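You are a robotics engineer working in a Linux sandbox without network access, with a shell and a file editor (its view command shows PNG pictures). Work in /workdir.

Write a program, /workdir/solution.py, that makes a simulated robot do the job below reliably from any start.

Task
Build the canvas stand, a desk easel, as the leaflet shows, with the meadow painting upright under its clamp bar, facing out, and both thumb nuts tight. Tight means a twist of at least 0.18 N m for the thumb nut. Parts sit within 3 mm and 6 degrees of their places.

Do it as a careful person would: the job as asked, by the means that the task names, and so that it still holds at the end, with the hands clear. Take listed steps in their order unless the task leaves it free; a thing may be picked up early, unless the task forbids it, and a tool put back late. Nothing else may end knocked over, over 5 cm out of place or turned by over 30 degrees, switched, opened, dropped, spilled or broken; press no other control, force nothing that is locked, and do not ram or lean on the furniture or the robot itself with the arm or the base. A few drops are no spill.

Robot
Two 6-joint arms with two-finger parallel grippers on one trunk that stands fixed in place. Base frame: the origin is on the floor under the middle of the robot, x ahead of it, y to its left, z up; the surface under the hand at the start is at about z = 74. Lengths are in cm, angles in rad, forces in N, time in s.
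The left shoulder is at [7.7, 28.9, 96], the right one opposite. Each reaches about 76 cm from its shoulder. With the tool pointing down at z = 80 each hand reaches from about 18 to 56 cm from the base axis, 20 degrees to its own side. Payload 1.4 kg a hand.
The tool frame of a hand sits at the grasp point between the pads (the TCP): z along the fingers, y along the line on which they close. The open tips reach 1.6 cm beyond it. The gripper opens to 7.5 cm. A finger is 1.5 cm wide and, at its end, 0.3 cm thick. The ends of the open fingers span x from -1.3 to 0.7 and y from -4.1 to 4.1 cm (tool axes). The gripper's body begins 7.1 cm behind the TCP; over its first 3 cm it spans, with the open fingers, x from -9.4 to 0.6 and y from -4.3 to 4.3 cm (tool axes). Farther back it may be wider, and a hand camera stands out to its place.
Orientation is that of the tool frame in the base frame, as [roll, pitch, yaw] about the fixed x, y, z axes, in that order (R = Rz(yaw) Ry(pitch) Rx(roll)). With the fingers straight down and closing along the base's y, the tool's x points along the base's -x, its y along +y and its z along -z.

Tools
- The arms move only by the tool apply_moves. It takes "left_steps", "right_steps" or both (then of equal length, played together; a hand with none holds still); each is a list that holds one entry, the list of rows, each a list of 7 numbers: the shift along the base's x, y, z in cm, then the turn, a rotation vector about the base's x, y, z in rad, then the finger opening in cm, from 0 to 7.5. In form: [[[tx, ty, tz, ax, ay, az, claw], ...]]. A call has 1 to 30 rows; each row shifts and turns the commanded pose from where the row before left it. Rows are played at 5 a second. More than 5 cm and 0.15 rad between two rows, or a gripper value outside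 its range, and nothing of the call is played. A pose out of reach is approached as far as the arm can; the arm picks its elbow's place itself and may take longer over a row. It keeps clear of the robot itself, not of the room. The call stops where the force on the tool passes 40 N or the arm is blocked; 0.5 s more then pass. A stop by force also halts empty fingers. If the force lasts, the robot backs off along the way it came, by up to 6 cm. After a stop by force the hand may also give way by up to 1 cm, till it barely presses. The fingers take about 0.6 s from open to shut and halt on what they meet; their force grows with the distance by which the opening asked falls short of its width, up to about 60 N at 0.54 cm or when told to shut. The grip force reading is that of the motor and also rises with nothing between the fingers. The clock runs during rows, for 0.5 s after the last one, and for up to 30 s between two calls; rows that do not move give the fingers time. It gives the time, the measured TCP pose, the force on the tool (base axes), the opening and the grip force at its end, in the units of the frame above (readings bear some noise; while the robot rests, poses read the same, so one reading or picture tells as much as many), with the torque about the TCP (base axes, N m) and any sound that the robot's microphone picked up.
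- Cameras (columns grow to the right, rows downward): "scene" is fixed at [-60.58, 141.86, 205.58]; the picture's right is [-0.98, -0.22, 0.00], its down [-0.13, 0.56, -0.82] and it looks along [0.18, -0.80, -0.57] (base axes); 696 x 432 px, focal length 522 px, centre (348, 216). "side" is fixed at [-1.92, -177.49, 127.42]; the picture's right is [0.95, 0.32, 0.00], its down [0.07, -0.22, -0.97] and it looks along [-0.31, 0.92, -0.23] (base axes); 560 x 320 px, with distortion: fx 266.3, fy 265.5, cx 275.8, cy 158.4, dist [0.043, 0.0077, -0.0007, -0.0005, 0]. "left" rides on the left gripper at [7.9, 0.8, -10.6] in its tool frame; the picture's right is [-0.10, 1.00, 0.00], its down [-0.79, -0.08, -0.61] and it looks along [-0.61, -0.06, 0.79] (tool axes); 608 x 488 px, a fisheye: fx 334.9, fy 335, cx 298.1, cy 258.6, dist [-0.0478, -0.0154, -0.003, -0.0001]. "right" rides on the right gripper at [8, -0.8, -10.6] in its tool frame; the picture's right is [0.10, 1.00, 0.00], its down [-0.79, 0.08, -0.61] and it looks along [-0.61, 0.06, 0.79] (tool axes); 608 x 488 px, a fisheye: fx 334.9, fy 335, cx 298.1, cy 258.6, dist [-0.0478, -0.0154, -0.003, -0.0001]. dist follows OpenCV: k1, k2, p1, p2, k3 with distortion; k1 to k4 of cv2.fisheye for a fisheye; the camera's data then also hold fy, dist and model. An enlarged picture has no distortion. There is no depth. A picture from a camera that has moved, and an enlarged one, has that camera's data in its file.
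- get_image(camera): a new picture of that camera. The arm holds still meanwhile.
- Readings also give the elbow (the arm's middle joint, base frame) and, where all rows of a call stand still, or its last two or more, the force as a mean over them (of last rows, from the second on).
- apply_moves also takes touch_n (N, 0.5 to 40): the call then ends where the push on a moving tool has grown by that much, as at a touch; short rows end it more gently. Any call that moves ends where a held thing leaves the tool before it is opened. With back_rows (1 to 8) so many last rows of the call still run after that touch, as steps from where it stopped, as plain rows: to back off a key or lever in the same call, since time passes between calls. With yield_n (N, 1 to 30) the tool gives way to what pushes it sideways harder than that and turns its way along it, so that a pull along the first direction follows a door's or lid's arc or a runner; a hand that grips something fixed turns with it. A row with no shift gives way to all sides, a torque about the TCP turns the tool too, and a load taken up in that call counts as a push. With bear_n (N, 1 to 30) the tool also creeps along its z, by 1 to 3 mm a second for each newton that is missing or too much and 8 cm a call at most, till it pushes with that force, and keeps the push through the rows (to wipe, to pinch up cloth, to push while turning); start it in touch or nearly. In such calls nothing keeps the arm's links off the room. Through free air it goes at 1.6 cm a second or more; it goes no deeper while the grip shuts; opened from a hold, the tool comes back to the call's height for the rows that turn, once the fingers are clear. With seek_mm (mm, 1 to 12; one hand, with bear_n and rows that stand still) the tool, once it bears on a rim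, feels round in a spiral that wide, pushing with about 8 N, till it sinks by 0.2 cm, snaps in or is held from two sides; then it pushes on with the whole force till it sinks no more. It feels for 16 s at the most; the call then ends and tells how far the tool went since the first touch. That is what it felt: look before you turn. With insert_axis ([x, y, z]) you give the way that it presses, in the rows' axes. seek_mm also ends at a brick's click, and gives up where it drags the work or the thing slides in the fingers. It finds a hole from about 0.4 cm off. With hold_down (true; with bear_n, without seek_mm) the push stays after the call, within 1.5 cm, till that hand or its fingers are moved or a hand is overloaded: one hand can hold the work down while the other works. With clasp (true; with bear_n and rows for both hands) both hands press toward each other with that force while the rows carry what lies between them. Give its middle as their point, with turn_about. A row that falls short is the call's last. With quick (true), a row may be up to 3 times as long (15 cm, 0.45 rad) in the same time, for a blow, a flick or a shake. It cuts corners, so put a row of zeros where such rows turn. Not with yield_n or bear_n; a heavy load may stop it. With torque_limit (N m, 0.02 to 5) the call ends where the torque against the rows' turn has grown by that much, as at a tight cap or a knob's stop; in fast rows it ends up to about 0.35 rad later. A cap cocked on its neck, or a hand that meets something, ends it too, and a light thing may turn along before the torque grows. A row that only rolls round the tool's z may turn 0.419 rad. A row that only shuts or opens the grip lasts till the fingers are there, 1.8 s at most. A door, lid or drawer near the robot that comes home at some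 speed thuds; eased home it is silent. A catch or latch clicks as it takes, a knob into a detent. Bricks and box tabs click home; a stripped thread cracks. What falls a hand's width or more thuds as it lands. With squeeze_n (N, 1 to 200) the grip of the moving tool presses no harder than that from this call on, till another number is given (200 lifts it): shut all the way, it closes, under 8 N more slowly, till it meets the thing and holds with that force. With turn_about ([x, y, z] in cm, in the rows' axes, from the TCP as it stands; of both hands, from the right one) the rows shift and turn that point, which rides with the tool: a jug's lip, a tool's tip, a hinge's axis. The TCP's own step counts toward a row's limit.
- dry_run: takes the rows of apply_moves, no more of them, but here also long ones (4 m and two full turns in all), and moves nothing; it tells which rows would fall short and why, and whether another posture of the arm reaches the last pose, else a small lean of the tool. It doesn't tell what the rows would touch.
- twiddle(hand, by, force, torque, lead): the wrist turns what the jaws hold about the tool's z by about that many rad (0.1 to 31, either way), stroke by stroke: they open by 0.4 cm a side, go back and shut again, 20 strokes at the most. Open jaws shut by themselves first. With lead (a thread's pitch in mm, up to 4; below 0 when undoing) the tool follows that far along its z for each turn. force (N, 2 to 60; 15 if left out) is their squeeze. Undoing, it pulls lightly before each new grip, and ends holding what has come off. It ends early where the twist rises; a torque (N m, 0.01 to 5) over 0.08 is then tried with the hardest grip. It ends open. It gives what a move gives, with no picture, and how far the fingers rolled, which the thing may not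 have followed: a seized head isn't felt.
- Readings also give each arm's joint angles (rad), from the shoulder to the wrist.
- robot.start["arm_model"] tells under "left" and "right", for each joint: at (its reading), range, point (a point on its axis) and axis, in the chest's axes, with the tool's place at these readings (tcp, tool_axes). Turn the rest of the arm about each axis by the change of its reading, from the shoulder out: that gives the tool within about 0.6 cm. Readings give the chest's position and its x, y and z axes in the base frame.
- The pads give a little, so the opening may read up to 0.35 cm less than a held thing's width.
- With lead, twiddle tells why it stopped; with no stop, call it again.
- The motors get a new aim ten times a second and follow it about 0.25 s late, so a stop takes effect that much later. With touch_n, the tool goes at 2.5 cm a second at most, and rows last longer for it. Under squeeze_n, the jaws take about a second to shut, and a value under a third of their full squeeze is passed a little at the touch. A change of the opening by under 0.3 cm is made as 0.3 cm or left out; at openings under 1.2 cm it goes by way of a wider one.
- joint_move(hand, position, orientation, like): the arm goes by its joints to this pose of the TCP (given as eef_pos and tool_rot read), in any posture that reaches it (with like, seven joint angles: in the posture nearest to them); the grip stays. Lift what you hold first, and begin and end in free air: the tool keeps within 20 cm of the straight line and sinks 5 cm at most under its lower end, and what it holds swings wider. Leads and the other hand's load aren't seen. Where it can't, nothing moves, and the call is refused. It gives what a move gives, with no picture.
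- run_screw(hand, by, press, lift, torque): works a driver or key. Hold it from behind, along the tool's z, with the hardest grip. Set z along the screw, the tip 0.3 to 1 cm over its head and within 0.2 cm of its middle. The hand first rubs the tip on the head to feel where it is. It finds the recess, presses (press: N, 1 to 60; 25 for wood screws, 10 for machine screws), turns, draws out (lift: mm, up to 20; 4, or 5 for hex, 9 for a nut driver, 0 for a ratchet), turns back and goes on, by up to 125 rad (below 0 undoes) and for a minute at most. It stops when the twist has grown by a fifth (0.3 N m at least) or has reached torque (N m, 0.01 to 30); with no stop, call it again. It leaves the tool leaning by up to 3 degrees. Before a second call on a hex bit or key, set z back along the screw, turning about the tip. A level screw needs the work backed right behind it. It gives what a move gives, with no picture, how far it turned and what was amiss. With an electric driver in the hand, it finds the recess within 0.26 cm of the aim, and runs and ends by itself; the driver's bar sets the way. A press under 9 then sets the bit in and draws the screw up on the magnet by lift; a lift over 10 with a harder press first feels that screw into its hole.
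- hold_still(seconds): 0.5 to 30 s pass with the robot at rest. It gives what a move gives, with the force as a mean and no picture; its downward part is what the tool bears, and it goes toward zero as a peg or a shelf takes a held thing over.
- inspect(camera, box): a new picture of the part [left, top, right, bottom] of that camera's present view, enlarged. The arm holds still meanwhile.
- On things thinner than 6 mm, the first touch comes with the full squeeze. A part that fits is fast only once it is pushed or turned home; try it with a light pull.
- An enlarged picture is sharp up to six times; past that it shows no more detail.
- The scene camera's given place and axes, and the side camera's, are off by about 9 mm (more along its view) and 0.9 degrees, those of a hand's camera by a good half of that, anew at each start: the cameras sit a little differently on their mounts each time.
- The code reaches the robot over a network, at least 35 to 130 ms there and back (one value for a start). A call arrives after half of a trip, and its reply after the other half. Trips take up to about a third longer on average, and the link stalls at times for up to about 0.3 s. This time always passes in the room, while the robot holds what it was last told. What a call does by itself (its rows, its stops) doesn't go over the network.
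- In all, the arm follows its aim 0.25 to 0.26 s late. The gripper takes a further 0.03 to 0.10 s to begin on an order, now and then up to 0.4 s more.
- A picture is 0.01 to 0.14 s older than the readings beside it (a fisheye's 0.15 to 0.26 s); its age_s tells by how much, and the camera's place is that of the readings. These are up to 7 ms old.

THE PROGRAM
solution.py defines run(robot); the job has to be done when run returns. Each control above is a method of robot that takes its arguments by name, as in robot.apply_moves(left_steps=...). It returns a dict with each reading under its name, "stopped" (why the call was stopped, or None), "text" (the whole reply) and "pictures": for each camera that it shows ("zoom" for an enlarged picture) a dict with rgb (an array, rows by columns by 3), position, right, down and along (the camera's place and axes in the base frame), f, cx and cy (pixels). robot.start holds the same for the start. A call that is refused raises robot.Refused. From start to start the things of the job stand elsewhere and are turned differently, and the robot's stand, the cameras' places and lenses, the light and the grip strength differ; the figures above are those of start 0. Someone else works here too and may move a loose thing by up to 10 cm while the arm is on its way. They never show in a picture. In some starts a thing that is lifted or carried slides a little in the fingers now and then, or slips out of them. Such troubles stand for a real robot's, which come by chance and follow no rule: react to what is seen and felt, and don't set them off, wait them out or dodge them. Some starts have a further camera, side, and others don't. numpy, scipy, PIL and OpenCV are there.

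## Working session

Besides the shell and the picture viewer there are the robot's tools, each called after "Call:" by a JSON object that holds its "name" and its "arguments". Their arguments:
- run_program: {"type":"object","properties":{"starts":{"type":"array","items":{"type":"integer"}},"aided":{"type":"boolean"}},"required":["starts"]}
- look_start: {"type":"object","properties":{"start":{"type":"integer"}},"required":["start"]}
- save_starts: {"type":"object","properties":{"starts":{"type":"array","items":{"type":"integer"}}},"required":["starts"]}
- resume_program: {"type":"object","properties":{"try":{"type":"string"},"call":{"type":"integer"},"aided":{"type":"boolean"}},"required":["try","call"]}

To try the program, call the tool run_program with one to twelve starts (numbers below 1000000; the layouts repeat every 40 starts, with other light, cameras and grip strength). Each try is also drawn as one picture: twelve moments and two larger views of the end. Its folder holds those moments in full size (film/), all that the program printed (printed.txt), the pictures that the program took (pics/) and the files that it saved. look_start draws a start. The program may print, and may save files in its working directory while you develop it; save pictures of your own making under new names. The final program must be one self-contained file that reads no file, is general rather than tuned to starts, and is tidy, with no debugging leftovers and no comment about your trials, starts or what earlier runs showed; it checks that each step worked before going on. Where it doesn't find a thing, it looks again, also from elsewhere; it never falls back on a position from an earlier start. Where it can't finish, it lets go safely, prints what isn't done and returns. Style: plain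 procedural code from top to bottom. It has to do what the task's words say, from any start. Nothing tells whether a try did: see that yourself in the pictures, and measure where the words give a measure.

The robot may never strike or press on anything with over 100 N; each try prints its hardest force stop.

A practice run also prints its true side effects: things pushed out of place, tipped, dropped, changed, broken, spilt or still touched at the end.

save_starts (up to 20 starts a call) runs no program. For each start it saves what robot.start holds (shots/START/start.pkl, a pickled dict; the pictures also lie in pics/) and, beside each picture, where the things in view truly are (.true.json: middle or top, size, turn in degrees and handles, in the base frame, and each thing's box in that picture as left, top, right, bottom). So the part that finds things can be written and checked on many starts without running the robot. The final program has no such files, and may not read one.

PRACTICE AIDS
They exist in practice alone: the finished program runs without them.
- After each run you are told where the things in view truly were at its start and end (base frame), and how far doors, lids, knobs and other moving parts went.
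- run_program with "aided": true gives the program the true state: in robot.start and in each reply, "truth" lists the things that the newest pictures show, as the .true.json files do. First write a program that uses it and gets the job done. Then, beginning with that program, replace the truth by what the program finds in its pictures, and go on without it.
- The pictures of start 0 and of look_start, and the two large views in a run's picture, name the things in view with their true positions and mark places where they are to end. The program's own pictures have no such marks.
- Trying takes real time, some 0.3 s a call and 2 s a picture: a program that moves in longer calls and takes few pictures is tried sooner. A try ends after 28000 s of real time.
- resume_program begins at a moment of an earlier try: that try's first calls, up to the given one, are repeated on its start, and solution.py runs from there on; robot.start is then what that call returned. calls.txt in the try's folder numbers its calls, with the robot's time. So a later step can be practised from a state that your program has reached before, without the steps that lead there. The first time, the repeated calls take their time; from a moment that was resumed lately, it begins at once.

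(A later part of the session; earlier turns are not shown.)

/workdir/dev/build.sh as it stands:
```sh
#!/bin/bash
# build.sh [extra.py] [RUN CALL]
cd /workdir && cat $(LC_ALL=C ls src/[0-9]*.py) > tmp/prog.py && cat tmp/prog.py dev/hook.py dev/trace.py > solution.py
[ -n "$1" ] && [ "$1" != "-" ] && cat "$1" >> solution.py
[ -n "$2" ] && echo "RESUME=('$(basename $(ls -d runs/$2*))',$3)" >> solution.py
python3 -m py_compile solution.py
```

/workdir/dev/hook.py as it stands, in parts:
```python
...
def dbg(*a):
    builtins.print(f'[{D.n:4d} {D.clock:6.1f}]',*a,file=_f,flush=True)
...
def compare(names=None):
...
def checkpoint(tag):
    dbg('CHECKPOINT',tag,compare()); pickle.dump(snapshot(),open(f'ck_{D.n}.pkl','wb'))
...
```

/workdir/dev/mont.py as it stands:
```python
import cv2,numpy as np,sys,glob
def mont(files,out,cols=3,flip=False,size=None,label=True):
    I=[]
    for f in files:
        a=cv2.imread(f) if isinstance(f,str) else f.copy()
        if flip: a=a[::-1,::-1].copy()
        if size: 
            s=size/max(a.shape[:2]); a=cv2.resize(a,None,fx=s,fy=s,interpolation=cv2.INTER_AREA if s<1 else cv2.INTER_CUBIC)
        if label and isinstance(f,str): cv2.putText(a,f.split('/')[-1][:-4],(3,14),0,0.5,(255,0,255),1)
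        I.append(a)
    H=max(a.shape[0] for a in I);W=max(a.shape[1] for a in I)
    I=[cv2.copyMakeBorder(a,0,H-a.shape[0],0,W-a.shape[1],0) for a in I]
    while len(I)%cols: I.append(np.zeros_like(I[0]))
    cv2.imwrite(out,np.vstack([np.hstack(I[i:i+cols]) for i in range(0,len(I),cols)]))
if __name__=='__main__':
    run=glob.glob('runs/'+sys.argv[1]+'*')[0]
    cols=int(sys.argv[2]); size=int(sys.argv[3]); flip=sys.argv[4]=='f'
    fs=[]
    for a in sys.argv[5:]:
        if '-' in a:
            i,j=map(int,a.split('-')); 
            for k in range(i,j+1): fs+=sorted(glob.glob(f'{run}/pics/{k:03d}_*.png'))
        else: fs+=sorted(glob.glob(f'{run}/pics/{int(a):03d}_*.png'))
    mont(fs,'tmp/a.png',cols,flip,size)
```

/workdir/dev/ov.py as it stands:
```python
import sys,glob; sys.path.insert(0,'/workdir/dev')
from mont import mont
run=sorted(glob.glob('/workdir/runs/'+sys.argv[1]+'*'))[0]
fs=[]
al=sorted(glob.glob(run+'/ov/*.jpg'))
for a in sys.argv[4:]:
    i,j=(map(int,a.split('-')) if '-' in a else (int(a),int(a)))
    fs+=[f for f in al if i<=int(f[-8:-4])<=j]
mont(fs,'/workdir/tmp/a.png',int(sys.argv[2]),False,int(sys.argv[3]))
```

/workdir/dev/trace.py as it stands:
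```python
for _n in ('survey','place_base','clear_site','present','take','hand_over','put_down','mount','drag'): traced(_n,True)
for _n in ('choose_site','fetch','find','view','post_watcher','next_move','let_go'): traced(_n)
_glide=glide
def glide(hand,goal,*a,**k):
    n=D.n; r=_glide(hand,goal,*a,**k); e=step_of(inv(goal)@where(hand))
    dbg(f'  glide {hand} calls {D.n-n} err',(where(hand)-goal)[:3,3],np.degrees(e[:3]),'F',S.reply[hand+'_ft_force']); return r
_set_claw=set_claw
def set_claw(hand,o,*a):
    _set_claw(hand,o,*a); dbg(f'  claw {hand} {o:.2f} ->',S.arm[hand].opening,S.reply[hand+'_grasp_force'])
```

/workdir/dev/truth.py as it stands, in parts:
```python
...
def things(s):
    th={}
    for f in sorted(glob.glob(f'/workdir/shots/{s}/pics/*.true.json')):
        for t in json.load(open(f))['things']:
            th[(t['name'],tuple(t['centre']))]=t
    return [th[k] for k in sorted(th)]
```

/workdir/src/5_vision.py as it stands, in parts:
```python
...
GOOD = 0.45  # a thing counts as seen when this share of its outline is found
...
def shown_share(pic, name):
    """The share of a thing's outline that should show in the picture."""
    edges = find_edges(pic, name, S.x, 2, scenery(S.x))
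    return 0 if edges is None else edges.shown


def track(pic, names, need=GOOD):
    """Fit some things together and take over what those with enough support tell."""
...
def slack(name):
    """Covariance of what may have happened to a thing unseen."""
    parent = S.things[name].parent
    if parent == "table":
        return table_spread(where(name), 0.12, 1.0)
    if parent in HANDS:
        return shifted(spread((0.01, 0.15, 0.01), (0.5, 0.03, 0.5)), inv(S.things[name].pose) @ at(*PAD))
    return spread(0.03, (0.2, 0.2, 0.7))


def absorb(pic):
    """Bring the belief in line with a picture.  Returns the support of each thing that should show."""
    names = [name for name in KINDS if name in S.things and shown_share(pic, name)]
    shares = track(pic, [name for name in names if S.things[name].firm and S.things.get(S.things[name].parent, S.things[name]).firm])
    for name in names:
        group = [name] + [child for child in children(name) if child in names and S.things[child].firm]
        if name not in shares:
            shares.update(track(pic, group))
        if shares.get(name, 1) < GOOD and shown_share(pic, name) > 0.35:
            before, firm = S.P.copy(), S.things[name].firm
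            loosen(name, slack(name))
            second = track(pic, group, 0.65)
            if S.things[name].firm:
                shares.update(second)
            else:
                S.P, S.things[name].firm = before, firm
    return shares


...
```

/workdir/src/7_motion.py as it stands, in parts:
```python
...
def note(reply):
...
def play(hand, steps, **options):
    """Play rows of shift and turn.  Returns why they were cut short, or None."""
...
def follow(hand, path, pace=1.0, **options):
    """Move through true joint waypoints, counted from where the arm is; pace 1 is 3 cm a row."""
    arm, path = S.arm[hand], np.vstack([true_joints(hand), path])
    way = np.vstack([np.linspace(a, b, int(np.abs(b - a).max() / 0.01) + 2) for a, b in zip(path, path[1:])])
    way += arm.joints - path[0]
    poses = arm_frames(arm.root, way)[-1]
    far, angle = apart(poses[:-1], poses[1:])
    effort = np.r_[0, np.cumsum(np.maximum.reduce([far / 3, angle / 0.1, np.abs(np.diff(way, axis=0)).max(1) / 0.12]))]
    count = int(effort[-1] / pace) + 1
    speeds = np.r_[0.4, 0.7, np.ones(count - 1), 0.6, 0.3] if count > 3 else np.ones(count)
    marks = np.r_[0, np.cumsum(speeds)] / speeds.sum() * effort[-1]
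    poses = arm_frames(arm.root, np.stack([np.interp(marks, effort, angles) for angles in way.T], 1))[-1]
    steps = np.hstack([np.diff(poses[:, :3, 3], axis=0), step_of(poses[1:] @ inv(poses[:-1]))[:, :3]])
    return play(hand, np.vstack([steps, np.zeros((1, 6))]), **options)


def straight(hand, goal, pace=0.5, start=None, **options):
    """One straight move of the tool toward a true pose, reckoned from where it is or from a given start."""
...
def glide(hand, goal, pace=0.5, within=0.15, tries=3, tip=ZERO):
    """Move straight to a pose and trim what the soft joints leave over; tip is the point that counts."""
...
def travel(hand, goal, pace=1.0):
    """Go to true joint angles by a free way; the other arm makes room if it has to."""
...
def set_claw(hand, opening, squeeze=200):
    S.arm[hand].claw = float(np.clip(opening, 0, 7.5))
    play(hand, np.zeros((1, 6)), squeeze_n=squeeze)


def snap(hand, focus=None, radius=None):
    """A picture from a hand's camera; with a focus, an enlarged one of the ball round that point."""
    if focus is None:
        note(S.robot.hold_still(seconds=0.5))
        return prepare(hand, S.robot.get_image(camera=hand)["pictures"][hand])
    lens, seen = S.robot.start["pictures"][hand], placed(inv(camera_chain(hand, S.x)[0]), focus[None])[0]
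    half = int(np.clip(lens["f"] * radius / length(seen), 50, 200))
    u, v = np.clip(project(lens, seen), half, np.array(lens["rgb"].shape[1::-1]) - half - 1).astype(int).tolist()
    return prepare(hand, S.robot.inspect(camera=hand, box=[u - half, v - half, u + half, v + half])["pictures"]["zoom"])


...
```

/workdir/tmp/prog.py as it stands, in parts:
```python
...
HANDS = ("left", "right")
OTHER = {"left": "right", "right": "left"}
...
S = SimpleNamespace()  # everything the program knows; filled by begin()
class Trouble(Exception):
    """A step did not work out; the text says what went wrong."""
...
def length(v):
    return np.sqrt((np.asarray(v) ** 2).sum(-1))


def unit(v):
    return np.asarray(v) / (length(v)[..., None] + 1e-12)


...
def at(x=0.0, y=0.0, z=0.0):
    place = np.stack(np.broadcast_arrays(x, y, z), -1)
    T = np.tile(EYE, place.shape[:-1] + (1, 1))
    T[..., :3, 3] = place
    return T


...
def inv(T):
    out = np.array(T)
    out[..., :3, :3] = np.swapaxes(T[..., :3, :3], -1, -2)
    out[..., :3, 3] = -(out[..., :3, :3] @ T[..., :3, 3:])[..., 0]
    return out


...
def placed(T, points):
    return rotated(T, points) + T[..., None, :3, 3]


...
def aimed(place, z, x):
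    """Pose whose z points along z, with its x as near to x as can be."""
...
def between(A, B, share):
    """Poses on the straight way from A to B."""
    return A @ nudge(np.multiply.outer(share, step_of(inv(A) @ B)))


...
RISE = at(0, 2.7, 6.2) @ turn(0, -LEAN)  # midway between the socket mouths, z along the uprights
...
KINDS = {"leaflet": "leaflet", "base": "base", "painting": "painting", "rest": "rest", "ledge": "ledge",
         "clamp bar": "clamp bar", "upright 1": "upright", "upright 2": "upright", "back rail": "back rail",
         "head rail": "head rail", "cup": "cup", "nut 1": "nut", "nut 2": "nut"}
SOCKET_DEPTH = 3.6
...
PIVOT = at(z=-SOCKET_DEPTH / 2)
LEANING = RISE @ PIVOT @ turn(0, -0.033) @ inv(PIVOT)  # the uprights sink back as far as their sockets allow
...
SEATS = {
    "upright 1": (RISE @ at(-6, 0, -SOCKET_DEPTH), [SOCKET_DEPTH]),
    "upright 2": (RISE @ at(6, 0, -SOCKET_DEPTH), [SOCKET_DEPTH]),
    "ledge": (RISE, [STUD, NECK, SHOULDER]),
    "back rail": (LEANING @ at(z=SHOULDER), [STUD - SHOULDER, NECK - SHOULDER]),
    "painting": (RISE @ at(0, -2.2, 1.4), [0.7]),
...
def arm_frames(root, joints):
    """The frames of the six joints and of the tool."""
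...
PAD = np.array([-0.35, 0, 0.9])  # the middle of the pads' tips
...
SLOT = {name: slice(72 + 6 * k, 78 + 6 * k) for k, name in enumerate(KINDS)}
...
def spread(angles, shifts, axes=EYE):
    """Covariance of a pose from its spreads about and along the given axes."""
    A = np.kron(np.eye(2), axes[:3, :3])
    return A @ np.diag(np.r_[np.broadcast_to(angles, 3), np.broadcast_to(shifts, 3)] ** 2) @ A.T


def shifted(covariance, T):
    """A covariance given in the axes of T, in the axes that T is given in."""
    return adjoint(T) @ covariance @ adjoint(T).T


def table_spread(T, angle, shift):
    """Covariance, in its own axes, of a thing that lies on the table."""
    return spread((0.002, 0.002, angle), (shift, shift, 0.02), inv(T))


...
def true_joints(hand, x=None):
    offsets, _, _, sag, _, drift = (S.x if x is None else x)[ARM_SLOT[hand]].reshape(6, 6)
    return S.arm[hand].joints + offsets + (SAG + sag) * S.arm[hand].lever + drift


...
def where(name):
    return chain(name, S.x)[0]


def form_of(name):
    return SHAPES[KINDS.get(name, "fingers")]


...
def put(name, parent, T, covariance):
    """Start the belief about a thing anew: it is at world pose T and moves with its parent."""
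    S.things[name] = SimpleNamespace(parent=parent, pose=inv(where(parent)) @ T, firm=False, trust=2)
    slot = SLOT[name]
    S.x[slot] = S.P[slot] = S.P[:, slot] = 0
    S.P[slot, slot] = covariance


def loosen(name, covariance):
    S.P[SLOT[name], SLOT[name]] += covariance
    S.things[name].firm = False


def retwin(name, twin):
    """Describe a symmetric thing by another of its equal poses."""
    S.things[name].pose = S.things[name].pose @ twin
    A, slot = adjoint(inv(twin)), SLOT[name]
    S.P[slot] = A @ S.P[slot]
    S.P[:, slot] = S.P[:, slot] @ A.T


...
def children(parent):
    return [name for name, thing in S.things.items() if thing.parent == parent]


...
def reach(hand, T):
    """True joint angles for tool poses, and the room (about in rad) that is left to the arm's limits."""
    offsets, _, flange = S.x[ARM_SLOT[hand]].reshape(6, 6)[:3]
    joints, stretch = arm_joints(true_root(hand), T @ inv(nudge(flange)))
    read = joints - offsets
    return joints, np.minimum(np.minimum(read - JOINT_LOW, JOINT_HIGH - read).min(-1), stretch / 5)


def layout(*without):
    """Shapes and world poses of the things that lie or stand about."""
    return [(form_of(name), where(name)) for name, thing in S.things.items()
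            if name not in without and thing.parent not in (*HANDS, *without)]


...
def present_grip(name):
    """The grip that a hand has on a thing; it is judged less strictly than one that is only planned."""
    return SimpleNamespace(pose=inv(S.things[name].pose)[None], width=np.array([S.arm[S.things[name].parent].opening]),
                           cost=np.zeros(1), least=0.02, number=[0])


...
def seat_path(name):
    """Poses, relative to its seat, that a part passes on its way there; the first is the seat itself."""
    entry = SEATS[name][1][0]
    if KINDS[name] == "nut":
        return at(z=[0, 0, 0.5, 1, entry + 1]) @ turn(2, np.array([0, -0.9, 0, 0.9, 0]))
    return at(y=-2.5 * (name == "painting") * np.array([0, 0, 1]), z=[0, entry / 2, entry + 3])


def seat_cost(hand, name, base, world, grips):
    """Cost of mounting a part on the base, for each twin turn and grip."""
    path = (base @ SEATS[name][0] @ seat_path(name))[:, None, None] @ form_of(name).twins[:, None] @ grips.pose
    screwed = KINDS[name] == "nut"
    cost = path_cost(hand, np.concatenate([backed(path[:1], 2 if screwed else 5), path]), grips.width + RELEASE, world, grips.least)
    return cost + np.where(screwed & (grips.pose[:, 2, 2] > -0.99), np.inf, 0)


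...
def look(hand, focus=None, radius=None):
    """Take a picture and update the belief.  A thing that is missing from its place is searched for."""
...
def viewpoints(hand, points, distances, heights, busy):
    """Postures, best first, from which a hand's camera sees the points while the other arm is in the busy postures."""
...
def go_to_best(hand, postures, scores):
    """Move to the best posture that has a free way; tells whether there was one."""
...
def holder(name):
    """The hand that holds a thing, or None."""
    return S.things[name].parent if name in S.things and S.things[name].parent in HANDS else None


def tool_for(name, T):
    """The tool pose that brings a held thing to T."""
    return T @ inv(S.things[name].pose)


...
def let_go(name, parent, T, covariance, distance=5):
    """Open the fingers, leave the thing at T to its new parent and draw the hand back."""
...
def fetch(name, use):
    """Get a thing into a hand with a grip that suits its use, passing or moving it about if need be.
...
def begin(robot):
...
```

```bash
cd /workdir && cut -c1-150 runs/013_start0/dbg.txt | grep -v -e absorb -e CHECKP -e glide -e claw -e find | tail -n +14
```

```text
[ 243  348.1] > present upright 2
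[ 243  348.1] > fetch upright 2
[ 243  348.1] > next_move upright 2
[ 243  348.1] < next_move upright 2  0.3s
[ 243  348.1] > take left upright 2
[ 257  366.8] < take left upright 2  14.8s
[ 257  366.8] > next_move upright 2
[ 257  366.8] < next_move upright 2  0.1s
[ 257  366.8] > hand_over upright 2
[ 276  399.0] < hand_over upright 2  33.3s
[ 276  399.0] > next_move upright 2
[ 276  399.0] < next_move upright 2  0.1s
[ 276  399.0] > hand_over upright 2
[ 294  425.1] < hand_over upright 2  29.9s
[ 294  425.1] < fetch upright 2  78.6s
[ 298  436.4] < present upright 2  92.1s
[ 298  436.4] > post_watcher upright 2
[ 300  446.1] < post_watcher upright 2 True 10.8s
[ 313  457.9]    watched [-0.17 -0.03  3.94]
[ 319  462.9]    watched [-0.15 -0.03  3.92]
[ 326  469.1]    watched [ 0.02 -0.1   4.11]
[ 327  471.5]    sink 3.68 lag 0.15 push 1.7 [-0.07  0.    3.83] [-0.3, 0.1, 1.4]
[ 328  472.7]    sink 3.24 lag 0.17 push 0.9 [-0.06  0.06  3.41] [-0.3, 0.6, 0.6]
[ 329  473.9]    sink 2.8 lag 0.27 push 0.9 [-0.05  0.12  3.07] [-0.4, -0.5, 0.6]
[ 334  476.5]    after sink True [0.17 0.08 3.07]
[ 335  479.4]    sink 0.5 lag 0.01 push 0.7 [0.09 0.1  0.51] [-0.4, -0.4, 1.2]
[ 336  480.6]    sink 0.14 lag 0.25 push 3.6 [-0.05  0.11  0.39] [-3.7, 3.1, 4.3]
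[ 337  481.5]    sink -0.23 lag 0.51 push 11.1 [-0.13  0.1   0.28] [-4.6, 7.0, 11.7]
[ 343  485.3]    seated [0.11 0.02 0.16]
[ 343  485.3] > let_go upright 2 base
[ 347  490.7] < let_go upright 2 base  4.4s
[ 349  492.2] < mount upright 2  175.3s
[ 349  492.2] MOUNTED upright 2 [-0.01 -0.07 -0.  ] leaflet:(-1.3,-1.0,0.0) base:(0.7,-0.3,0.0) ledge:(1.0,-0.1,-0.0) clamp bar:(-0.4,-0.6,0.0) uprigh
[ 349  492.2] > mount ledge
[ 349  492.2] > present ledge
[ 349  492.2] > fetch ledge
[ 349  492.2] > next_move ledge
[ 349  492.2] < next_move ledge  0.1s
[ 349  492.2] > take left ledge
[ 364  510.0] < take left ledge  15.1s
[ 364  510.0] > next_move ledge
[ 364  510.0] < next_move ledge  0.0s
[ 364  510.0] > hand_over ledge
[ 383  544.7] < hand_over ledge  40.9s
[ 383  544.7] < fetch ledge  56.2s
[ 387  553.4] < present ledge  65.9s
[ 387  553.4] > post_watcher ledge
[ 389  558.6] < post_watcher ledge True 4.6s
[ 404  570.4]    watched [ 0.07  0.2  19.73  0.07  0.28 19.71]
[ 413  577.2]    watched [-0.04  0.03 20.03 -0.04  0.06 20.04]
[ 414  580.0]    sink 19.59 lag 0.39 push 2.7 [ 0.04 -0.1  19.94  0.04 -0.11 20.01] [0.5, 0.2, 1.2]
[ 415  581.2]    sink 19.15 lag 0.46 push 2.0 [ 0.04 -0.07 19.58  0.04 -0.08 19.63] [-0.1, 0.9, 0.4]
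[ 416  582.4]    sink 18.7 lag 0.4 push 1.8 [ 0.03 -0.27 19.07  0.03 -0.35 19.13] [0.3, 0.2, 0.2]
[ 422  585.4]    after sink True [ 0.04 -0.15 19.01  0.04 -0.21 19.05]
[ 423  588.3]    sink 17.55 lag -0.26 push -1.6 [-0.05 -0.07 17.29 -0.05 -0.16 17.29] [-1.5, -1.7, -2.1]
[ 433  595.2]    watched [-0.1   0.05 17.33 -0.1   0.06 17.28]
[ 440  600.1]    watched [-0.08  0.02 17.39 -0.08  0.02 17.36]
[ 441  602.4]    sink 17.02 lag 0.4 push 2.4 [ 0.01 -0.07 17.39  0.01 -0.05 17.44] [-0.7, 0.4, 0.2]
[ 442  603.3]    sink 16.66 lag 0.47 push 1.8 [-0.07 -0.09 17.1  -0.07 -0.08 17.15] [-0.7, -0.5, -0.4]
[ 443  604.3]    sink 16.3 lag 0.53 push 2.0 [-0.   -0.07 16.79 -0.   -0.06 16.86] [0.6, -0.6, 0.1]
[ 449  607.2]    after sink True [ 0.01  0.02 16.82  0.01  0.03 16.87]
[ 457  613.1]    watched [ 0.07 -0.11 17.36  0.07 -0.12 17.45]
[ 464  617.9]    watched [-0.07  0.01 17.46 -0.07  0.01 17.47]
[ 465  620.2]    sink 17.08 lag 0.4 push 1.2 [-0.03 -0.01 17.46 -0.03 -0.01 17.5 ] [0.1, -0.1, -0.6]
[ 466  621.4]    sink 16.69 lag 0.24 push 2.2 [-0.12 -0.05 16.93 -0.12 -0.07 16.93] [-0.2, -0.7, 0.4]
[ 467  622.5]    sink 16.3 lag 0.54 push 2.0 [-0.06 -0.21 16.81 -0.06 -0.25 16.87] [0.3, 0.6, 0.3]
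[ 474  626.9]    after sink False [ 0.01 -0.09 17.    0.01 -0.14 17.02]
[ 482  633.1]    watched [-0.08 -0.15 17.48 -0.08 -0.17 17.47]
[ 490  639.5]    watched [-0.08  0.11 17.53 -0.08  0.11 17.54]
[ 491  642.3]    sink 17.12 lag 0.26 push 2.0 [ 0.02  0.19 17.36  0.02  0.2  17.4 ] [0.6, 0.5, 0.1]
[ 492  643.4]    sink 16.71 lag 0.48 push 2.5 [ 0.01  0.11 17.17  0.01  0.1  17.22] [-0.6, 0.0, 0.4]
[ 493  644.6]    sink 16.3 lag 0.6 push 2.5 [ 0.11 -0.03 16.84  0.11 -0.07 16.95] [0.7, 0.9, 0.6]
[ 500  648.7]    after sink False [ 0.11  0.01 17.08  0.11 -0.03 17.19]
[ 509  656.0]    watched [ 0.04  0.04 17.63  0.04  0.08 17.6 ]
[ 517  662.1]    watched [ 0.04 -0.04 17.45  0.04 -0.04 17.44]
[ 518  664.4]    sink 17.06 lag 0.18 push 1.1 [-0.13 -0.34 17.27 -0.13 -0.41 17.23] [-0.5, -0.1, 0.1]
[ 519  665.6]    sink 16.68 lag -0.02 push 1.6 [-0.24 -0.18 16.69 -0.24 -0.23 16.63] [0.5, 0.7, 0.8]
[ 520  666.8]    sink 16.3 lag 0.09 push 1.5 [-0.24 -0.14 16.42 -0.24 -0.2  16.35] [-1.4, -0.5, 0.4]
[ 526  669.8]    after sink True [-0.22  0.02 16.39 -0.22  0.01 16.32]
[ 527  673.2]    sink 13.85 lag -0.18 push 0.6 [ 0.03 -0.18 13.72  0.03 -0.22 13.64] [-0.9, -0.2, 0.7]
[ 528  675.0]    sink 11.35 lag -0.23 push 0.8 [ 0.14 -0.22 11.15  0.13 -0.24 11.09] [0.4, -0.1, 1.1]
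[ 529  676.8]    sink 8.85 lag -0.4 push -0.2 [-0.16 -0.18  8.5  -0.16 -0.2   8.4 ] [1.0, -0.2, 0.2]
[ 536  680.5]    watched [-0.06 -0.05  8.66 -0.06 -0.04  8.63]
[ 537  682.8]    sink 8.29 lag 0.28 push 2.2 [ 0.1  -0.04  8.55  0.1  -0.    8.61] [-2.7, -1.8, -0.6]
[ 538  683.8]    sink 7.95 lag 0.29 push 2.1 [ 0.14 -0.07  8.21  0.14 -0.04  8.27] [-1.1, -1.6, -0.4]
[ 539  684.8]    sink 7.6 lag 0.41 push 3.1 [ 0.21 -0.07  7.97  0.21 -0.04  8.05] [-0.7, -0.9, 0.7]
[ 545  687.9]    after sink True [ 0.06 -0.06  8.03  0.06 -0.03  8.09]
[ 546  690.9]    sink 5.54 lag 0.06 push -0.2 [0.04 0.02 5.59 0.04 0.03 5.6 ] [-1.6, -2.3, 0.6]
[ 547  692.7]    sink 3.02 lag -0.14 push 0.8 [ 0.05 -0.01  2.88  0.05 -0.06  2.89] [-3.0, -2.7, 1.3]
[ 548  694.5]    sink 0.5 lag -0.19 push -0.3 [0.04 0.13 0.33 0.04 0.09 0.3 ] [-2.6, -3.2, 0.3]
[ 549  695.6]    sink -0.14 lag 0.15 push -0.9 [-0.03 -0.05  0.   -0.03 -0.07  0.01] [-1.4, -1.5, -0.4]
[ 550  696.8]    sink -0.6 lag 0.51 push 3.6 [-0.    0.09 -0.15 -0.    0.17 -0.03] [-3.0, -3.7, 3.9]
[ 557  700.6]    seated [ 0.05  0.04 -0.06  0.05  0.1   0.15]
[ 557  700.6] > let_go ledge base
[ 561  706.0] < let_go ledge base  3.9s
[ 563  707.8] < mount ledge  309.0s
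[ 563  707.8] MOUNTED ledge [ 0.05 -0.11 -0.37  0.02 -0.57 -1.05] leaflet:(-1.3,-1.0,0.0) base:(0.6,-0.3,0.1) ledge:(1.2,-0.3,-0.6) clamp bar:(-0.4,-0
[ 563  707.8] > mount back rail
[ 563  707.8] > present back rail
[ 563  707.8] > fetch back rail
[ 563  707.8] > next_move back rail
[ 563  707.8] < next_move back rail  0.3s
[ 563  707.8] > take left back rail
[ 579  732.7] < take left back rail  17.9s
[ 579  732.7] > next_move back rail
[ 579  732.7] < next_move back rail  0.1s
[ 579  732.7] > hand_over back rail
[ 597  759.5] < hand_over back rail  33.1s
[ 597  759.5] < fetch back rail  51.6s
[ 601  770.4] < present back rail  65.2s
[ 601  770.4] > post_watcher back rail
[ 603  775.3] < post_watcher back rail True 4.9s
[ 617  784.1]    watched [ 0.12  0.08 11.9   0.12  0.1  11.94]
[ 624  789.0]    watched [ 0.02  0.05 11.71  0.02  0.06 11.73]
[ 625  791.4]    sink 11.25 lag -0.16 push 0.1 [-0.13  0.14 11.13 -0.13  0.14 11.04] [1.2, 1.6, 0.1]
[ 626  792.6]    sink 10.77 lag 0.02 push 0.7 [-0.13  0.11 10.83 -0.13  0.1  10.76] [0.8, 0.0, 0.6]
[ 627  793.8]    sink 10.3 lag -0.1 push -0.1 [-0.15  0.11 10.24 -0.15  0.09 10.15] [-0.4, -0.1, -0.4]
[ 633  796.7]    after sink True [-0.07  0.19 10.25 -0.07  0.19 10.2 ]
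[ 634  799.3]    sink 9.15 lag 0.15 push 1.6 [ 0.05 -0.06  9.28  0.05 -0.06  9.33] [-1.1, 1.4, 1.4]
[ 640  801.9]    watched [ 0.02 -0.03  9.27  0.02 -0.06  9.32]
[ 641  804.5]    sink 8.83 lag 0.02 push -1.4 [-0.03 -0.21  8.84 -0.03 -0.22  8.86] [-2.0, -2.1, -1.3]
[ 642  805.6]    sink 8.36 lag 0.03 push -0.1 [-0.1  -0.1   8.41 -0.1  -0.1   8.37] [-0.5, 0.5, 0.4]
[ 643  806.8]    sink 7.9 lag -0.09 push -0.1 [-0.04 -0.06  7.84 -0.04 -0.05  7.79] [0.2, 0.9, 0.5]
[ 649  809.5]    after sink True [-0.02 -0.06  7.93 -0.02 -0.1   7.78]
[ 650  813.1]    sink 5.4 lag -0.11 push -0.1 [-0.09 -0.13  5.29 -0.09 -0.17  5.3 ] [-0.9, -1.3, -0.3]
[ 651  814.9]    sink 2.95 lag -0.0 push 1.4 [-0.03 -0.04  2.95 -0.03 -0.09  2.96] [-0.2, 0.1, 1.4]
[ 652  816.6]    sink 0.5 lag -0.16 push 1.5 [-0.11 -0.01  0.34 -0.11 -0.06  0.33] [-1.1, -0.3, 1.3]
[ 653  817.8]    sink -0.13 lag 0.21 push -0.5 [-0.01 -0.03  0.07 -0.01 -0.08  0.09] [-1.3, 0.0, 0.7]
[ 654  818.9]    sink -0.6 lag 0.52 push 2.3 [ 0.04 -0.16 -0.13  0.04 -0.19 -0.03] [-2.1, -2.7, 3.5]
[ 661  822.9]    seated [ 0.09 -0.11 -0.    0.09 -0.05  0.25]
[ 661  822.9] > let_go back rail base
[ 665  828.3] < let_go back rail base  4.6s
[ 667  830.0] < mount back rail  162.8s
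[ 667  830.0] MOUNTED back rail [-0.08 -0.04 -0.13 -0.11 -0.33 -0.77] leaflet:(-1.3,-0.9,0.0) base:(0.7,-0.3,0.1) ledge:(0.7,-0.3,-0.1) clamp bar:(-0.
```

View /workdir/runs/013_start0/film.png

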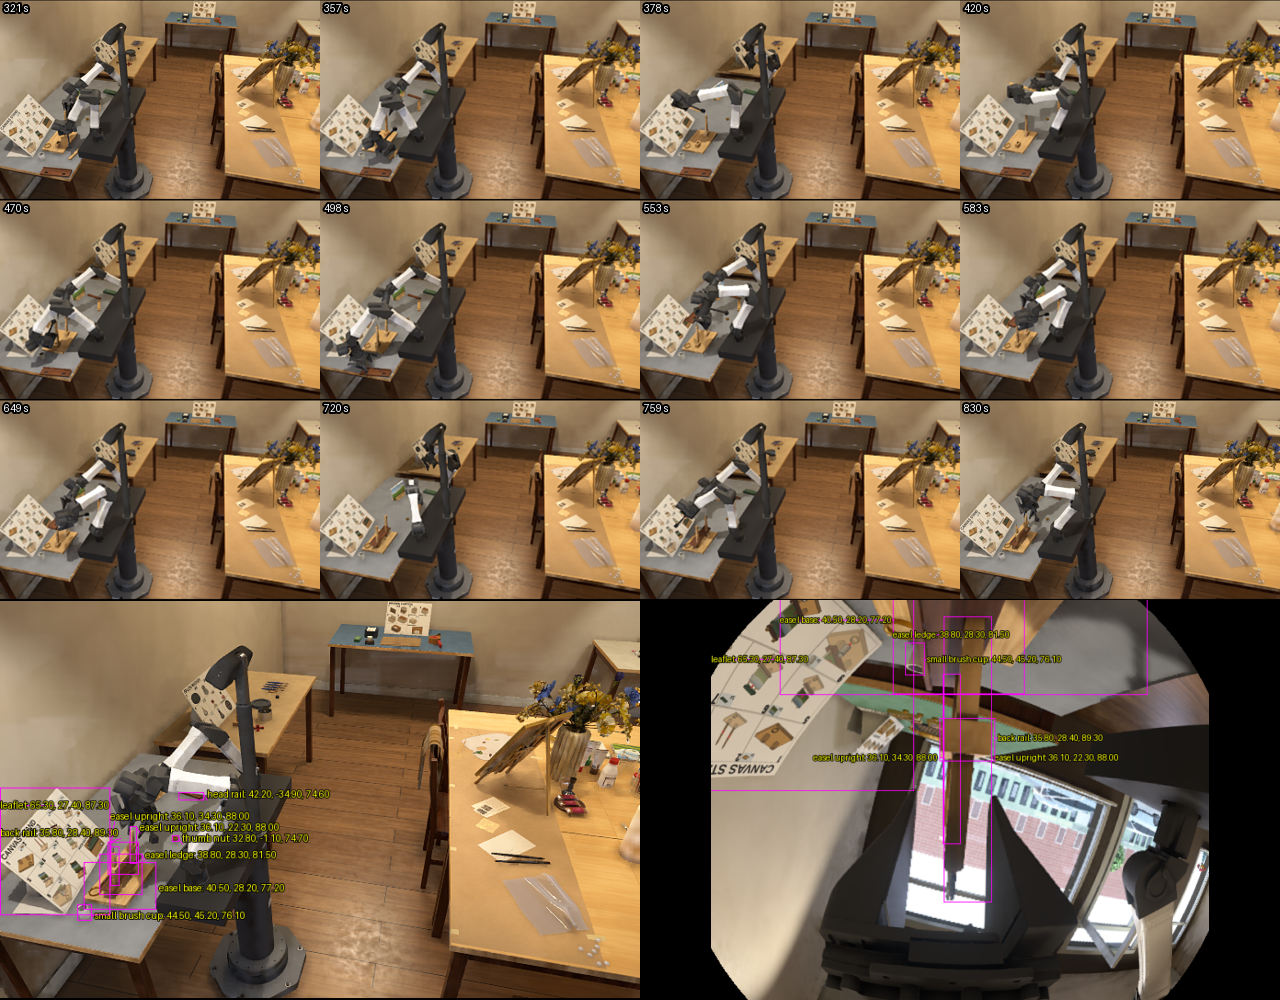

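```bash
cd /workdir && python3 dev/ov.py 013 4 480 553-563 658-667; cut -c1-250 runs/013_start0/dbg.txt | grep -A14 -e '^\[ 550' 
```

```text
[ 550  696.8]    sink -0.6 lag 0.51 push 3.6 [-0.    0.09 -0.15 -0.    0.17 -0.03] [-3.0, -3.7, 3.9]
[ 553  698.8] absorb right  leaflet=0.79/0.07 base=0.47/0.04 upright 1=0.04/0.08 upright 2=0.55/0.06 cup=0.57/0.10 ledge=0.12/0.00 0.6s
[ 555  700.6] absorb left  leaflet=0.96/0.10 base=0.61/0.08 upright 1=0.83/0.08 upright 2=0.85/0.10 cup=0.78/0.06 ledge=0.93/0.12 0.2s
[ 556  700.6] absorb left zoom base=0.40/0.00 ledge=0.94/0.03 upright 1=0.93/0.01 0.2s
[ 557  700.6] absorb left zoom base=0.45/0.02 ledge=0.87/0.04 upright 2=0.86/0.01 0.1s
[ 557  700.6]    seated [ 0.05  0.04 -0.06  0.05  0.1   0.15]
[ 557  700.6] > let_go ledge base
[ 558  702.8]   claw right 6.49 -> 6.49 0.0
[ 559  705.0]   glide right calls 1 err [0.26 0.16 0.29] [ 0.41 -0.91 -0.53] F [1.7, 2.4, -1.5]
[ 561  706.0] absorb right  leaflet=0.87/0.20 base=0.71/0.18 upright 1=0.48/0.18 upright 2=0.66/0.19 cup=0.53/0.24 ledge=0.90/0.90 0.5s
[ 561  706.0] < let_go ledge base  3.9s
[ 563  707.8] absorb left  leaflet=0.96/0.01 base=0.62/0.01 ledge=0.68/0.09 upright 1=0.81/0.01 upright 2=0.84/0.01 cup=0.75/0.01 0.2s
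[ 563  707.8] < mount ledge  309.0s
[ 563  707.8] MOUNTED ledge [ 0.05 -0.11 -0.37  0.02 -0.57 -1.05] leaflet:(-1.3,-1.0,0.0) base:(0.6,-0.3,0.1) ledge:(1.2,-0.3,-0.6) clamp bar:(-0.4,-0.5,0.0) upright 1:(0.6,-0.2,-0.1) upright 2:(0.8,-0.3,-0.1) back rail:(-0.0,-0.4,0.0) head rail:(-0.
[ 563  707.8] CHECKPOINT mount back rail leaflet:(-1.3,-1.0,0.0) base:(0.6,-0.3,0.1) ledge:(1.2,-0.3,-0.6) clamp bar:(-0.4,-0.5,0.0) upright 1:(0.6,-0.2,-0.1) upright 2:(0.8,-0.3,-0.1) back rail:(-0.0,-0.4,0.0) head rail:(-0.2,-0.6,-0.0) nut 1:(0.2,-
```

View /workdir/tmp/a.png

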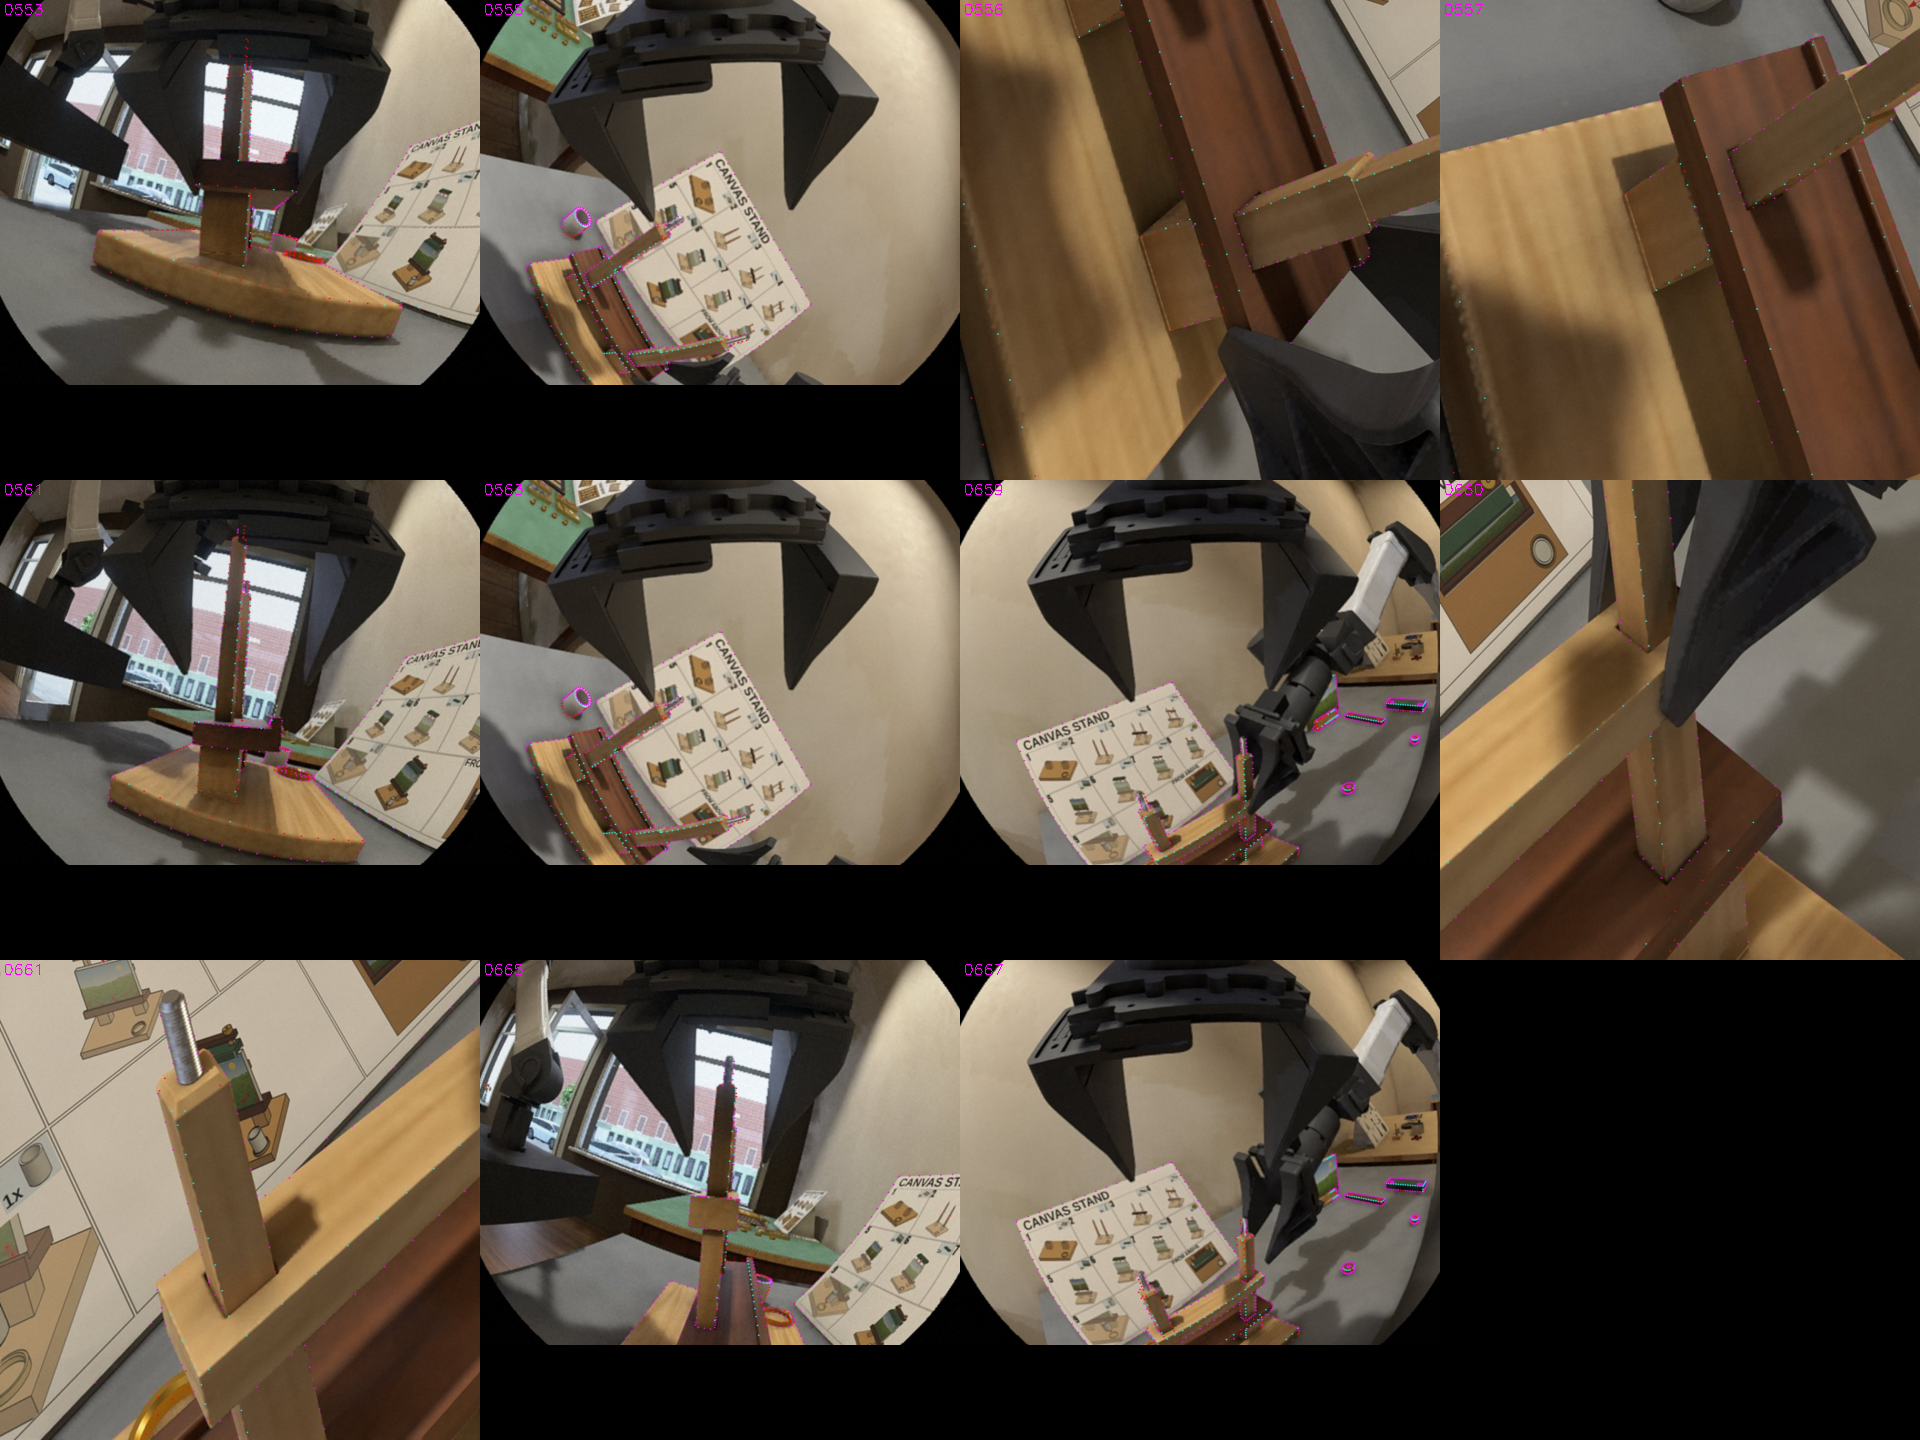

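```bash
cd /workdir && python3 - <<'EOF'
p='src/5_vision.py'; s=open(p).read()
s=s.replace('''    parent = S.things[name].parent
    if parent == "table":
        return table_spread(where(name), 0.12, 1.0)
    if parent in HANDS:
        return shifted(spread((0.01, 0.15, 0.01), (0.5, 0.03, 0.5)), inv(S.things[name].pose) @ at(*PAD))
    return spread(0.03, (0.2, 0.2, 0.7))
''','''    if S.things[name].parent in HANDS:
        return shifted(spread((0.01, 0.15, 0.01), (0.5, 0.03, 0.5)), inv(S.things[name].pose) @ at(*PAD))
    return table_spread(where(name), 0.12, 1.0)
''')
s=s.replace('''    names = [name for name in KINDS if name in S.things and shown_share(pic, name)]
    shares = track(pic, [name for name in names if S.things[name].firm and S.things.get(S.things[name].parent, S.things[name]).firm])
    for name in names:
        group = [name] + [child for child in children(name) if child in names and S.things[child].firm]
        if name not in shares:
            shares.update(track(pic, group))
''','''    names = [name for name in KINDS if name in S.things and shown_share(pic, name)]
    groups = {name: [part for part in [name] + children(name) if part in names]
              for name in S.things if S.things[name].parent != "base"}
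    shares = track(pic, [part for name, group in groups.items() if S.things[name].firm for part in group])
    for name, group in groups.items():
        if group and not S.things[name].firm:
            shares.update(track(pic, group))
''').replace("        if shares.get(name, 1) < GOOD and shown_share(pic, name) > 0.35:","        if name in shares and max(shares.get(part, 0) for part in group) < GOOD and shown_share(pic, name) > 0.35:")
open(p,'w').write(s)
p='src/7_motion.py'; s=open(p).read()
s=s.replace("np.vstack([steps, np.zeros((1, 6))])","np.vstack([steps, np.zeros((1 + (count > 3), 6))])")
s=s.replace('''        note(S.robot.hold_still(seconds=0.5))
''','')
open(p,'w').write(s)
EOF
cat > src/8b_mount.py <<'EOF'
# ------------------------------------------------------------------------------------ putting it together

UPRIGHTS = ("upright 1", "upright 2")
BARS = ("ledge", "back rail", "clamp bar", "head rail")
ROCKING = shifted(spread((0.006, 0.009, 0.02), (0.04, 0.02, 0.02)), inv(PIVOT))
SEARCH = [(0, 0), (0, 0), (0, 0.12), (0, -0.12), (0.12, 0), (-0.12, 0), (0, 0), (0.15, 0.15), (-0.15, -0.15),
          (0.15, -0.15), (-0.15, 0.15), (0, 0.25), (0, -0.25)]


def at_rest(name):
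    """The parent, pose and covariance of a part that has been left on the stand."""
    if name in UPRIGHTS:
        return "base", where("base") @ LEANING @ inv(RISE) @ SEATS[name][0], ROCKING
    return "base", where("base") @ SEATS[name][0], spread(0.01, (0.15, 0.12, 0.05))


def seat_now(name, lift=0.0):
    """Where a part has to be at some height over its seat, going by the stand as it really is."""
    base, seat = where("base"), SEATS[name][0] @ at(z=lift)
    height = (inv(RISE) @ seat)[2, 3] + SOCKET_DEPTH
    if name in BARS:
        left, right = (where(upright) @ at(z=height) for upright in UPRIGHTS)
        T = aimed((left + right)[:3, 3] / 2, (base @ seat)[:3, 2], (right - left)[:3, 3])
        return T @ at(z=(inv(T) @ base @ seat)[2, 3])
    if KINDS[name] == "nut":
        return where(name.replace("nut", "upright")) @ at(z=height)
    return base @ seat


def joints_of(name):
    """The points of a part, in its own axes, that have to meet the stand."""
    return np.array([[-6.0, 0, 0], [6, 0, 0]]) if name in BARS + ("painting",) else np.zeros((1, 3))


def height_of(name):
    return (inv(seat_now(name)) @ where(name))[2, 3]


def misfit(name):
    """How far each joint of a part is off its way to the seat (x, y) and above the seat (z)."""
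    height = height_of(name)
    return placed(inv(seat_now(name, height)) @ where(name), joints_of(name)) - joints_of(name) + height * Z


def post_watcher(name, lifts):
    """Put the free hand's camera where it sees the joints from another side than the working hand's."""
    hand = holder(name)
    watcher, poses = OTHER[hand], np.array([seat_now(name, lift) for lift in lifts])
    points = placed(poses[0], (joints_of(name)[:, None] + [[0, 0, -0.8], [0, 0, -0.1], [0, 0, 0.5]]).reshape(-1, 3))
    busy = reach(hand, tool_for(name, poses))[0]
    set_claw(watcher, 7.5)
    postures, eyes, scores = viewpoints(watcher, points, (17, 34), (-0.1, 0.8), np.vstack([busy, true_joints(hand)]))
    sights = eyes - points.mean(0)
    own = (tool_for(name, poses[0]) @ S.arm[hand].mount)[:3, 3] - points.mean(0)
    across = length(np.cross(unit(sights), unit(own))) * length(np.cross(unit(sights), poses[0][:3, 2]))
    return go_to_best(watcher, postures, scores * (0.4 + across) / np.sqrt(length(sights)))


def watch(name, watched, closely=False, touched=False):
    """Look at a held part and the stand, with the watcher too if it is posted."""
    hand = holder(name)
    loosen(name, slack(name) / (16 if touched else 200))
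    if touched:
        S.P[SLOT["base"], SLOT["base"]] += table_spread(where("base"), 0.01, 0.1)
        for part in children("base"):
            put(part, *at_rest(part))
    if watched:
        look(OTHER[hand])
    look(hand)
    for point in placed(where(name), joints_of(name)) if watched and closely else ():
        look(OTHER[hand], point, 4.5)


def tool_over_seat(name, lift, aside=(0, 0)):
    """The tool pose that holds a part at a height over its seat."""
    T = seat_now(name, lift) @ at(*aside)
    if len(form_of(name).twins) > 2:
        T = aimed(T[:3, 3], T[:3, 2], where(name)[:3, 0])
    return tool_for(name, T)


def line_up(name, gate, aside, within):
    """Creep down to just over a gate, correcting on the way; the joints stick and slip, so it takes some goes."""
    hand = holder(name)
    for lift in gate + np.array([0.7, 0.55, 0.45, 0.35, 0.3, 0.25]):
        off = misfit(name) - (*aside, 0)
        dbg('   line_up',off.ravel())
        if length(off[:, :2]).max() < within and off[:, 2].max() < gate + 0.8:
            return
        straight(hand, between(where(hand), tool_over_seat(name, lift, aside), 0.8), 0.3)


def press(name, distance, **options):
    """Let a held part sink toward its seat under a light push, for about as long as the distance takes."""
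    hand = holder(name)
    joints = reach(hand, np.array([where(hand), tool_over_seat(name, height_of(name) - max(distance, 4))]))[0]
    start, end = arm_frames(S.arm[hand].root, joints - joints[0] + S.arm[hand].joints)[-1]
    h0=height_of(name)
    play(hand, np.zeros((int(np.clip(distance / 0.32 + 2, 3, 30)), 6)), insert_axis=unit((end - start)[:3, 3]).tolist(),
         **{"bear_n": 3, **options})
    dbg('   press',distance,options,'from',h0,misfit(name).ravel(),S.reply[hand + "_ft_force"],[l for l in S.reply['text'].split('\n') if not l.startswith(('left_','right_','chest','clock','left joints','right joints'))])


def thread(name, gate, watched):
    """Get a held part past a height at which the fit narrows."""
    tight = KINDS[name] in ("nut", "head rail")
    for attempt, aside in enumerate(SEARCH):
        glide(holder(name), tool_over_seat(name, gate + 0.9, aside), 0.3, tries=1)
        watch(name, watched, tight or attempt > 0, attempt > 0)
        line_up(name, gate, aside, 0.08 if tight else 0.16)
        press(name, 2)
        watch(name, watched, tight, True)
        dbg('   after press',misfit(name).ravel())
        if misfit(name)[:, 2].max() < gate - 0.4:
            return
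    raise Trouble(f"the {name} does not go onto its place")


def present(name):
    """Fetch a part and hold it above its seat."""
    def use(hand, grips):
        return seat_cost(hand, name, where("base"), layout(name), grips)

    fetch(name, use)
    hand = holder(name)
    retwin(name, inv(form_of(name).twins[use(hand, present_grip(name)).argmin()]))
    for part in children("base"):
        put(part, *at_rest(part))
    travel(hand, reach(hand, tool_for(name, where("base") @ SEATS[name][0] @ seat_path(name)[-1]))[0])
    look(hand)


def mount(name):
    """Put a part on its seat."""
    present(name)
    hand, gates = holder(name), SEATS[name][1]
    watched = post_watcher(name, [gates[0] + 0.4, gates[0] + 3, gates[0] / 2, 0])
    checkpoint('posted')
    if watched:
        look(OTHER[hand])
    thread(name, gates[0], watched)
    for _ in range(8):
        height = height_of(name)
        press(name, min(height + 0.6, 6))
        if height_of(name) > height - 0.5:
            break
    watch(name, watched, True, True)
    dbg('   seated',misfit(name).ravel())
    let_go(name, *at_rest(name))
EOF
cat > tmp/x3.py <<'EOF'
def _run(robot):
    begin(robot)
    for n in ('painting','clamp bar','head rail'):
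        mount(n); dbg('MOUNTED',n,misfit(n).ravel(),compare())
EOF
dev/build.sh tmp/x3.py 013 667
```

```text
(no output)
```

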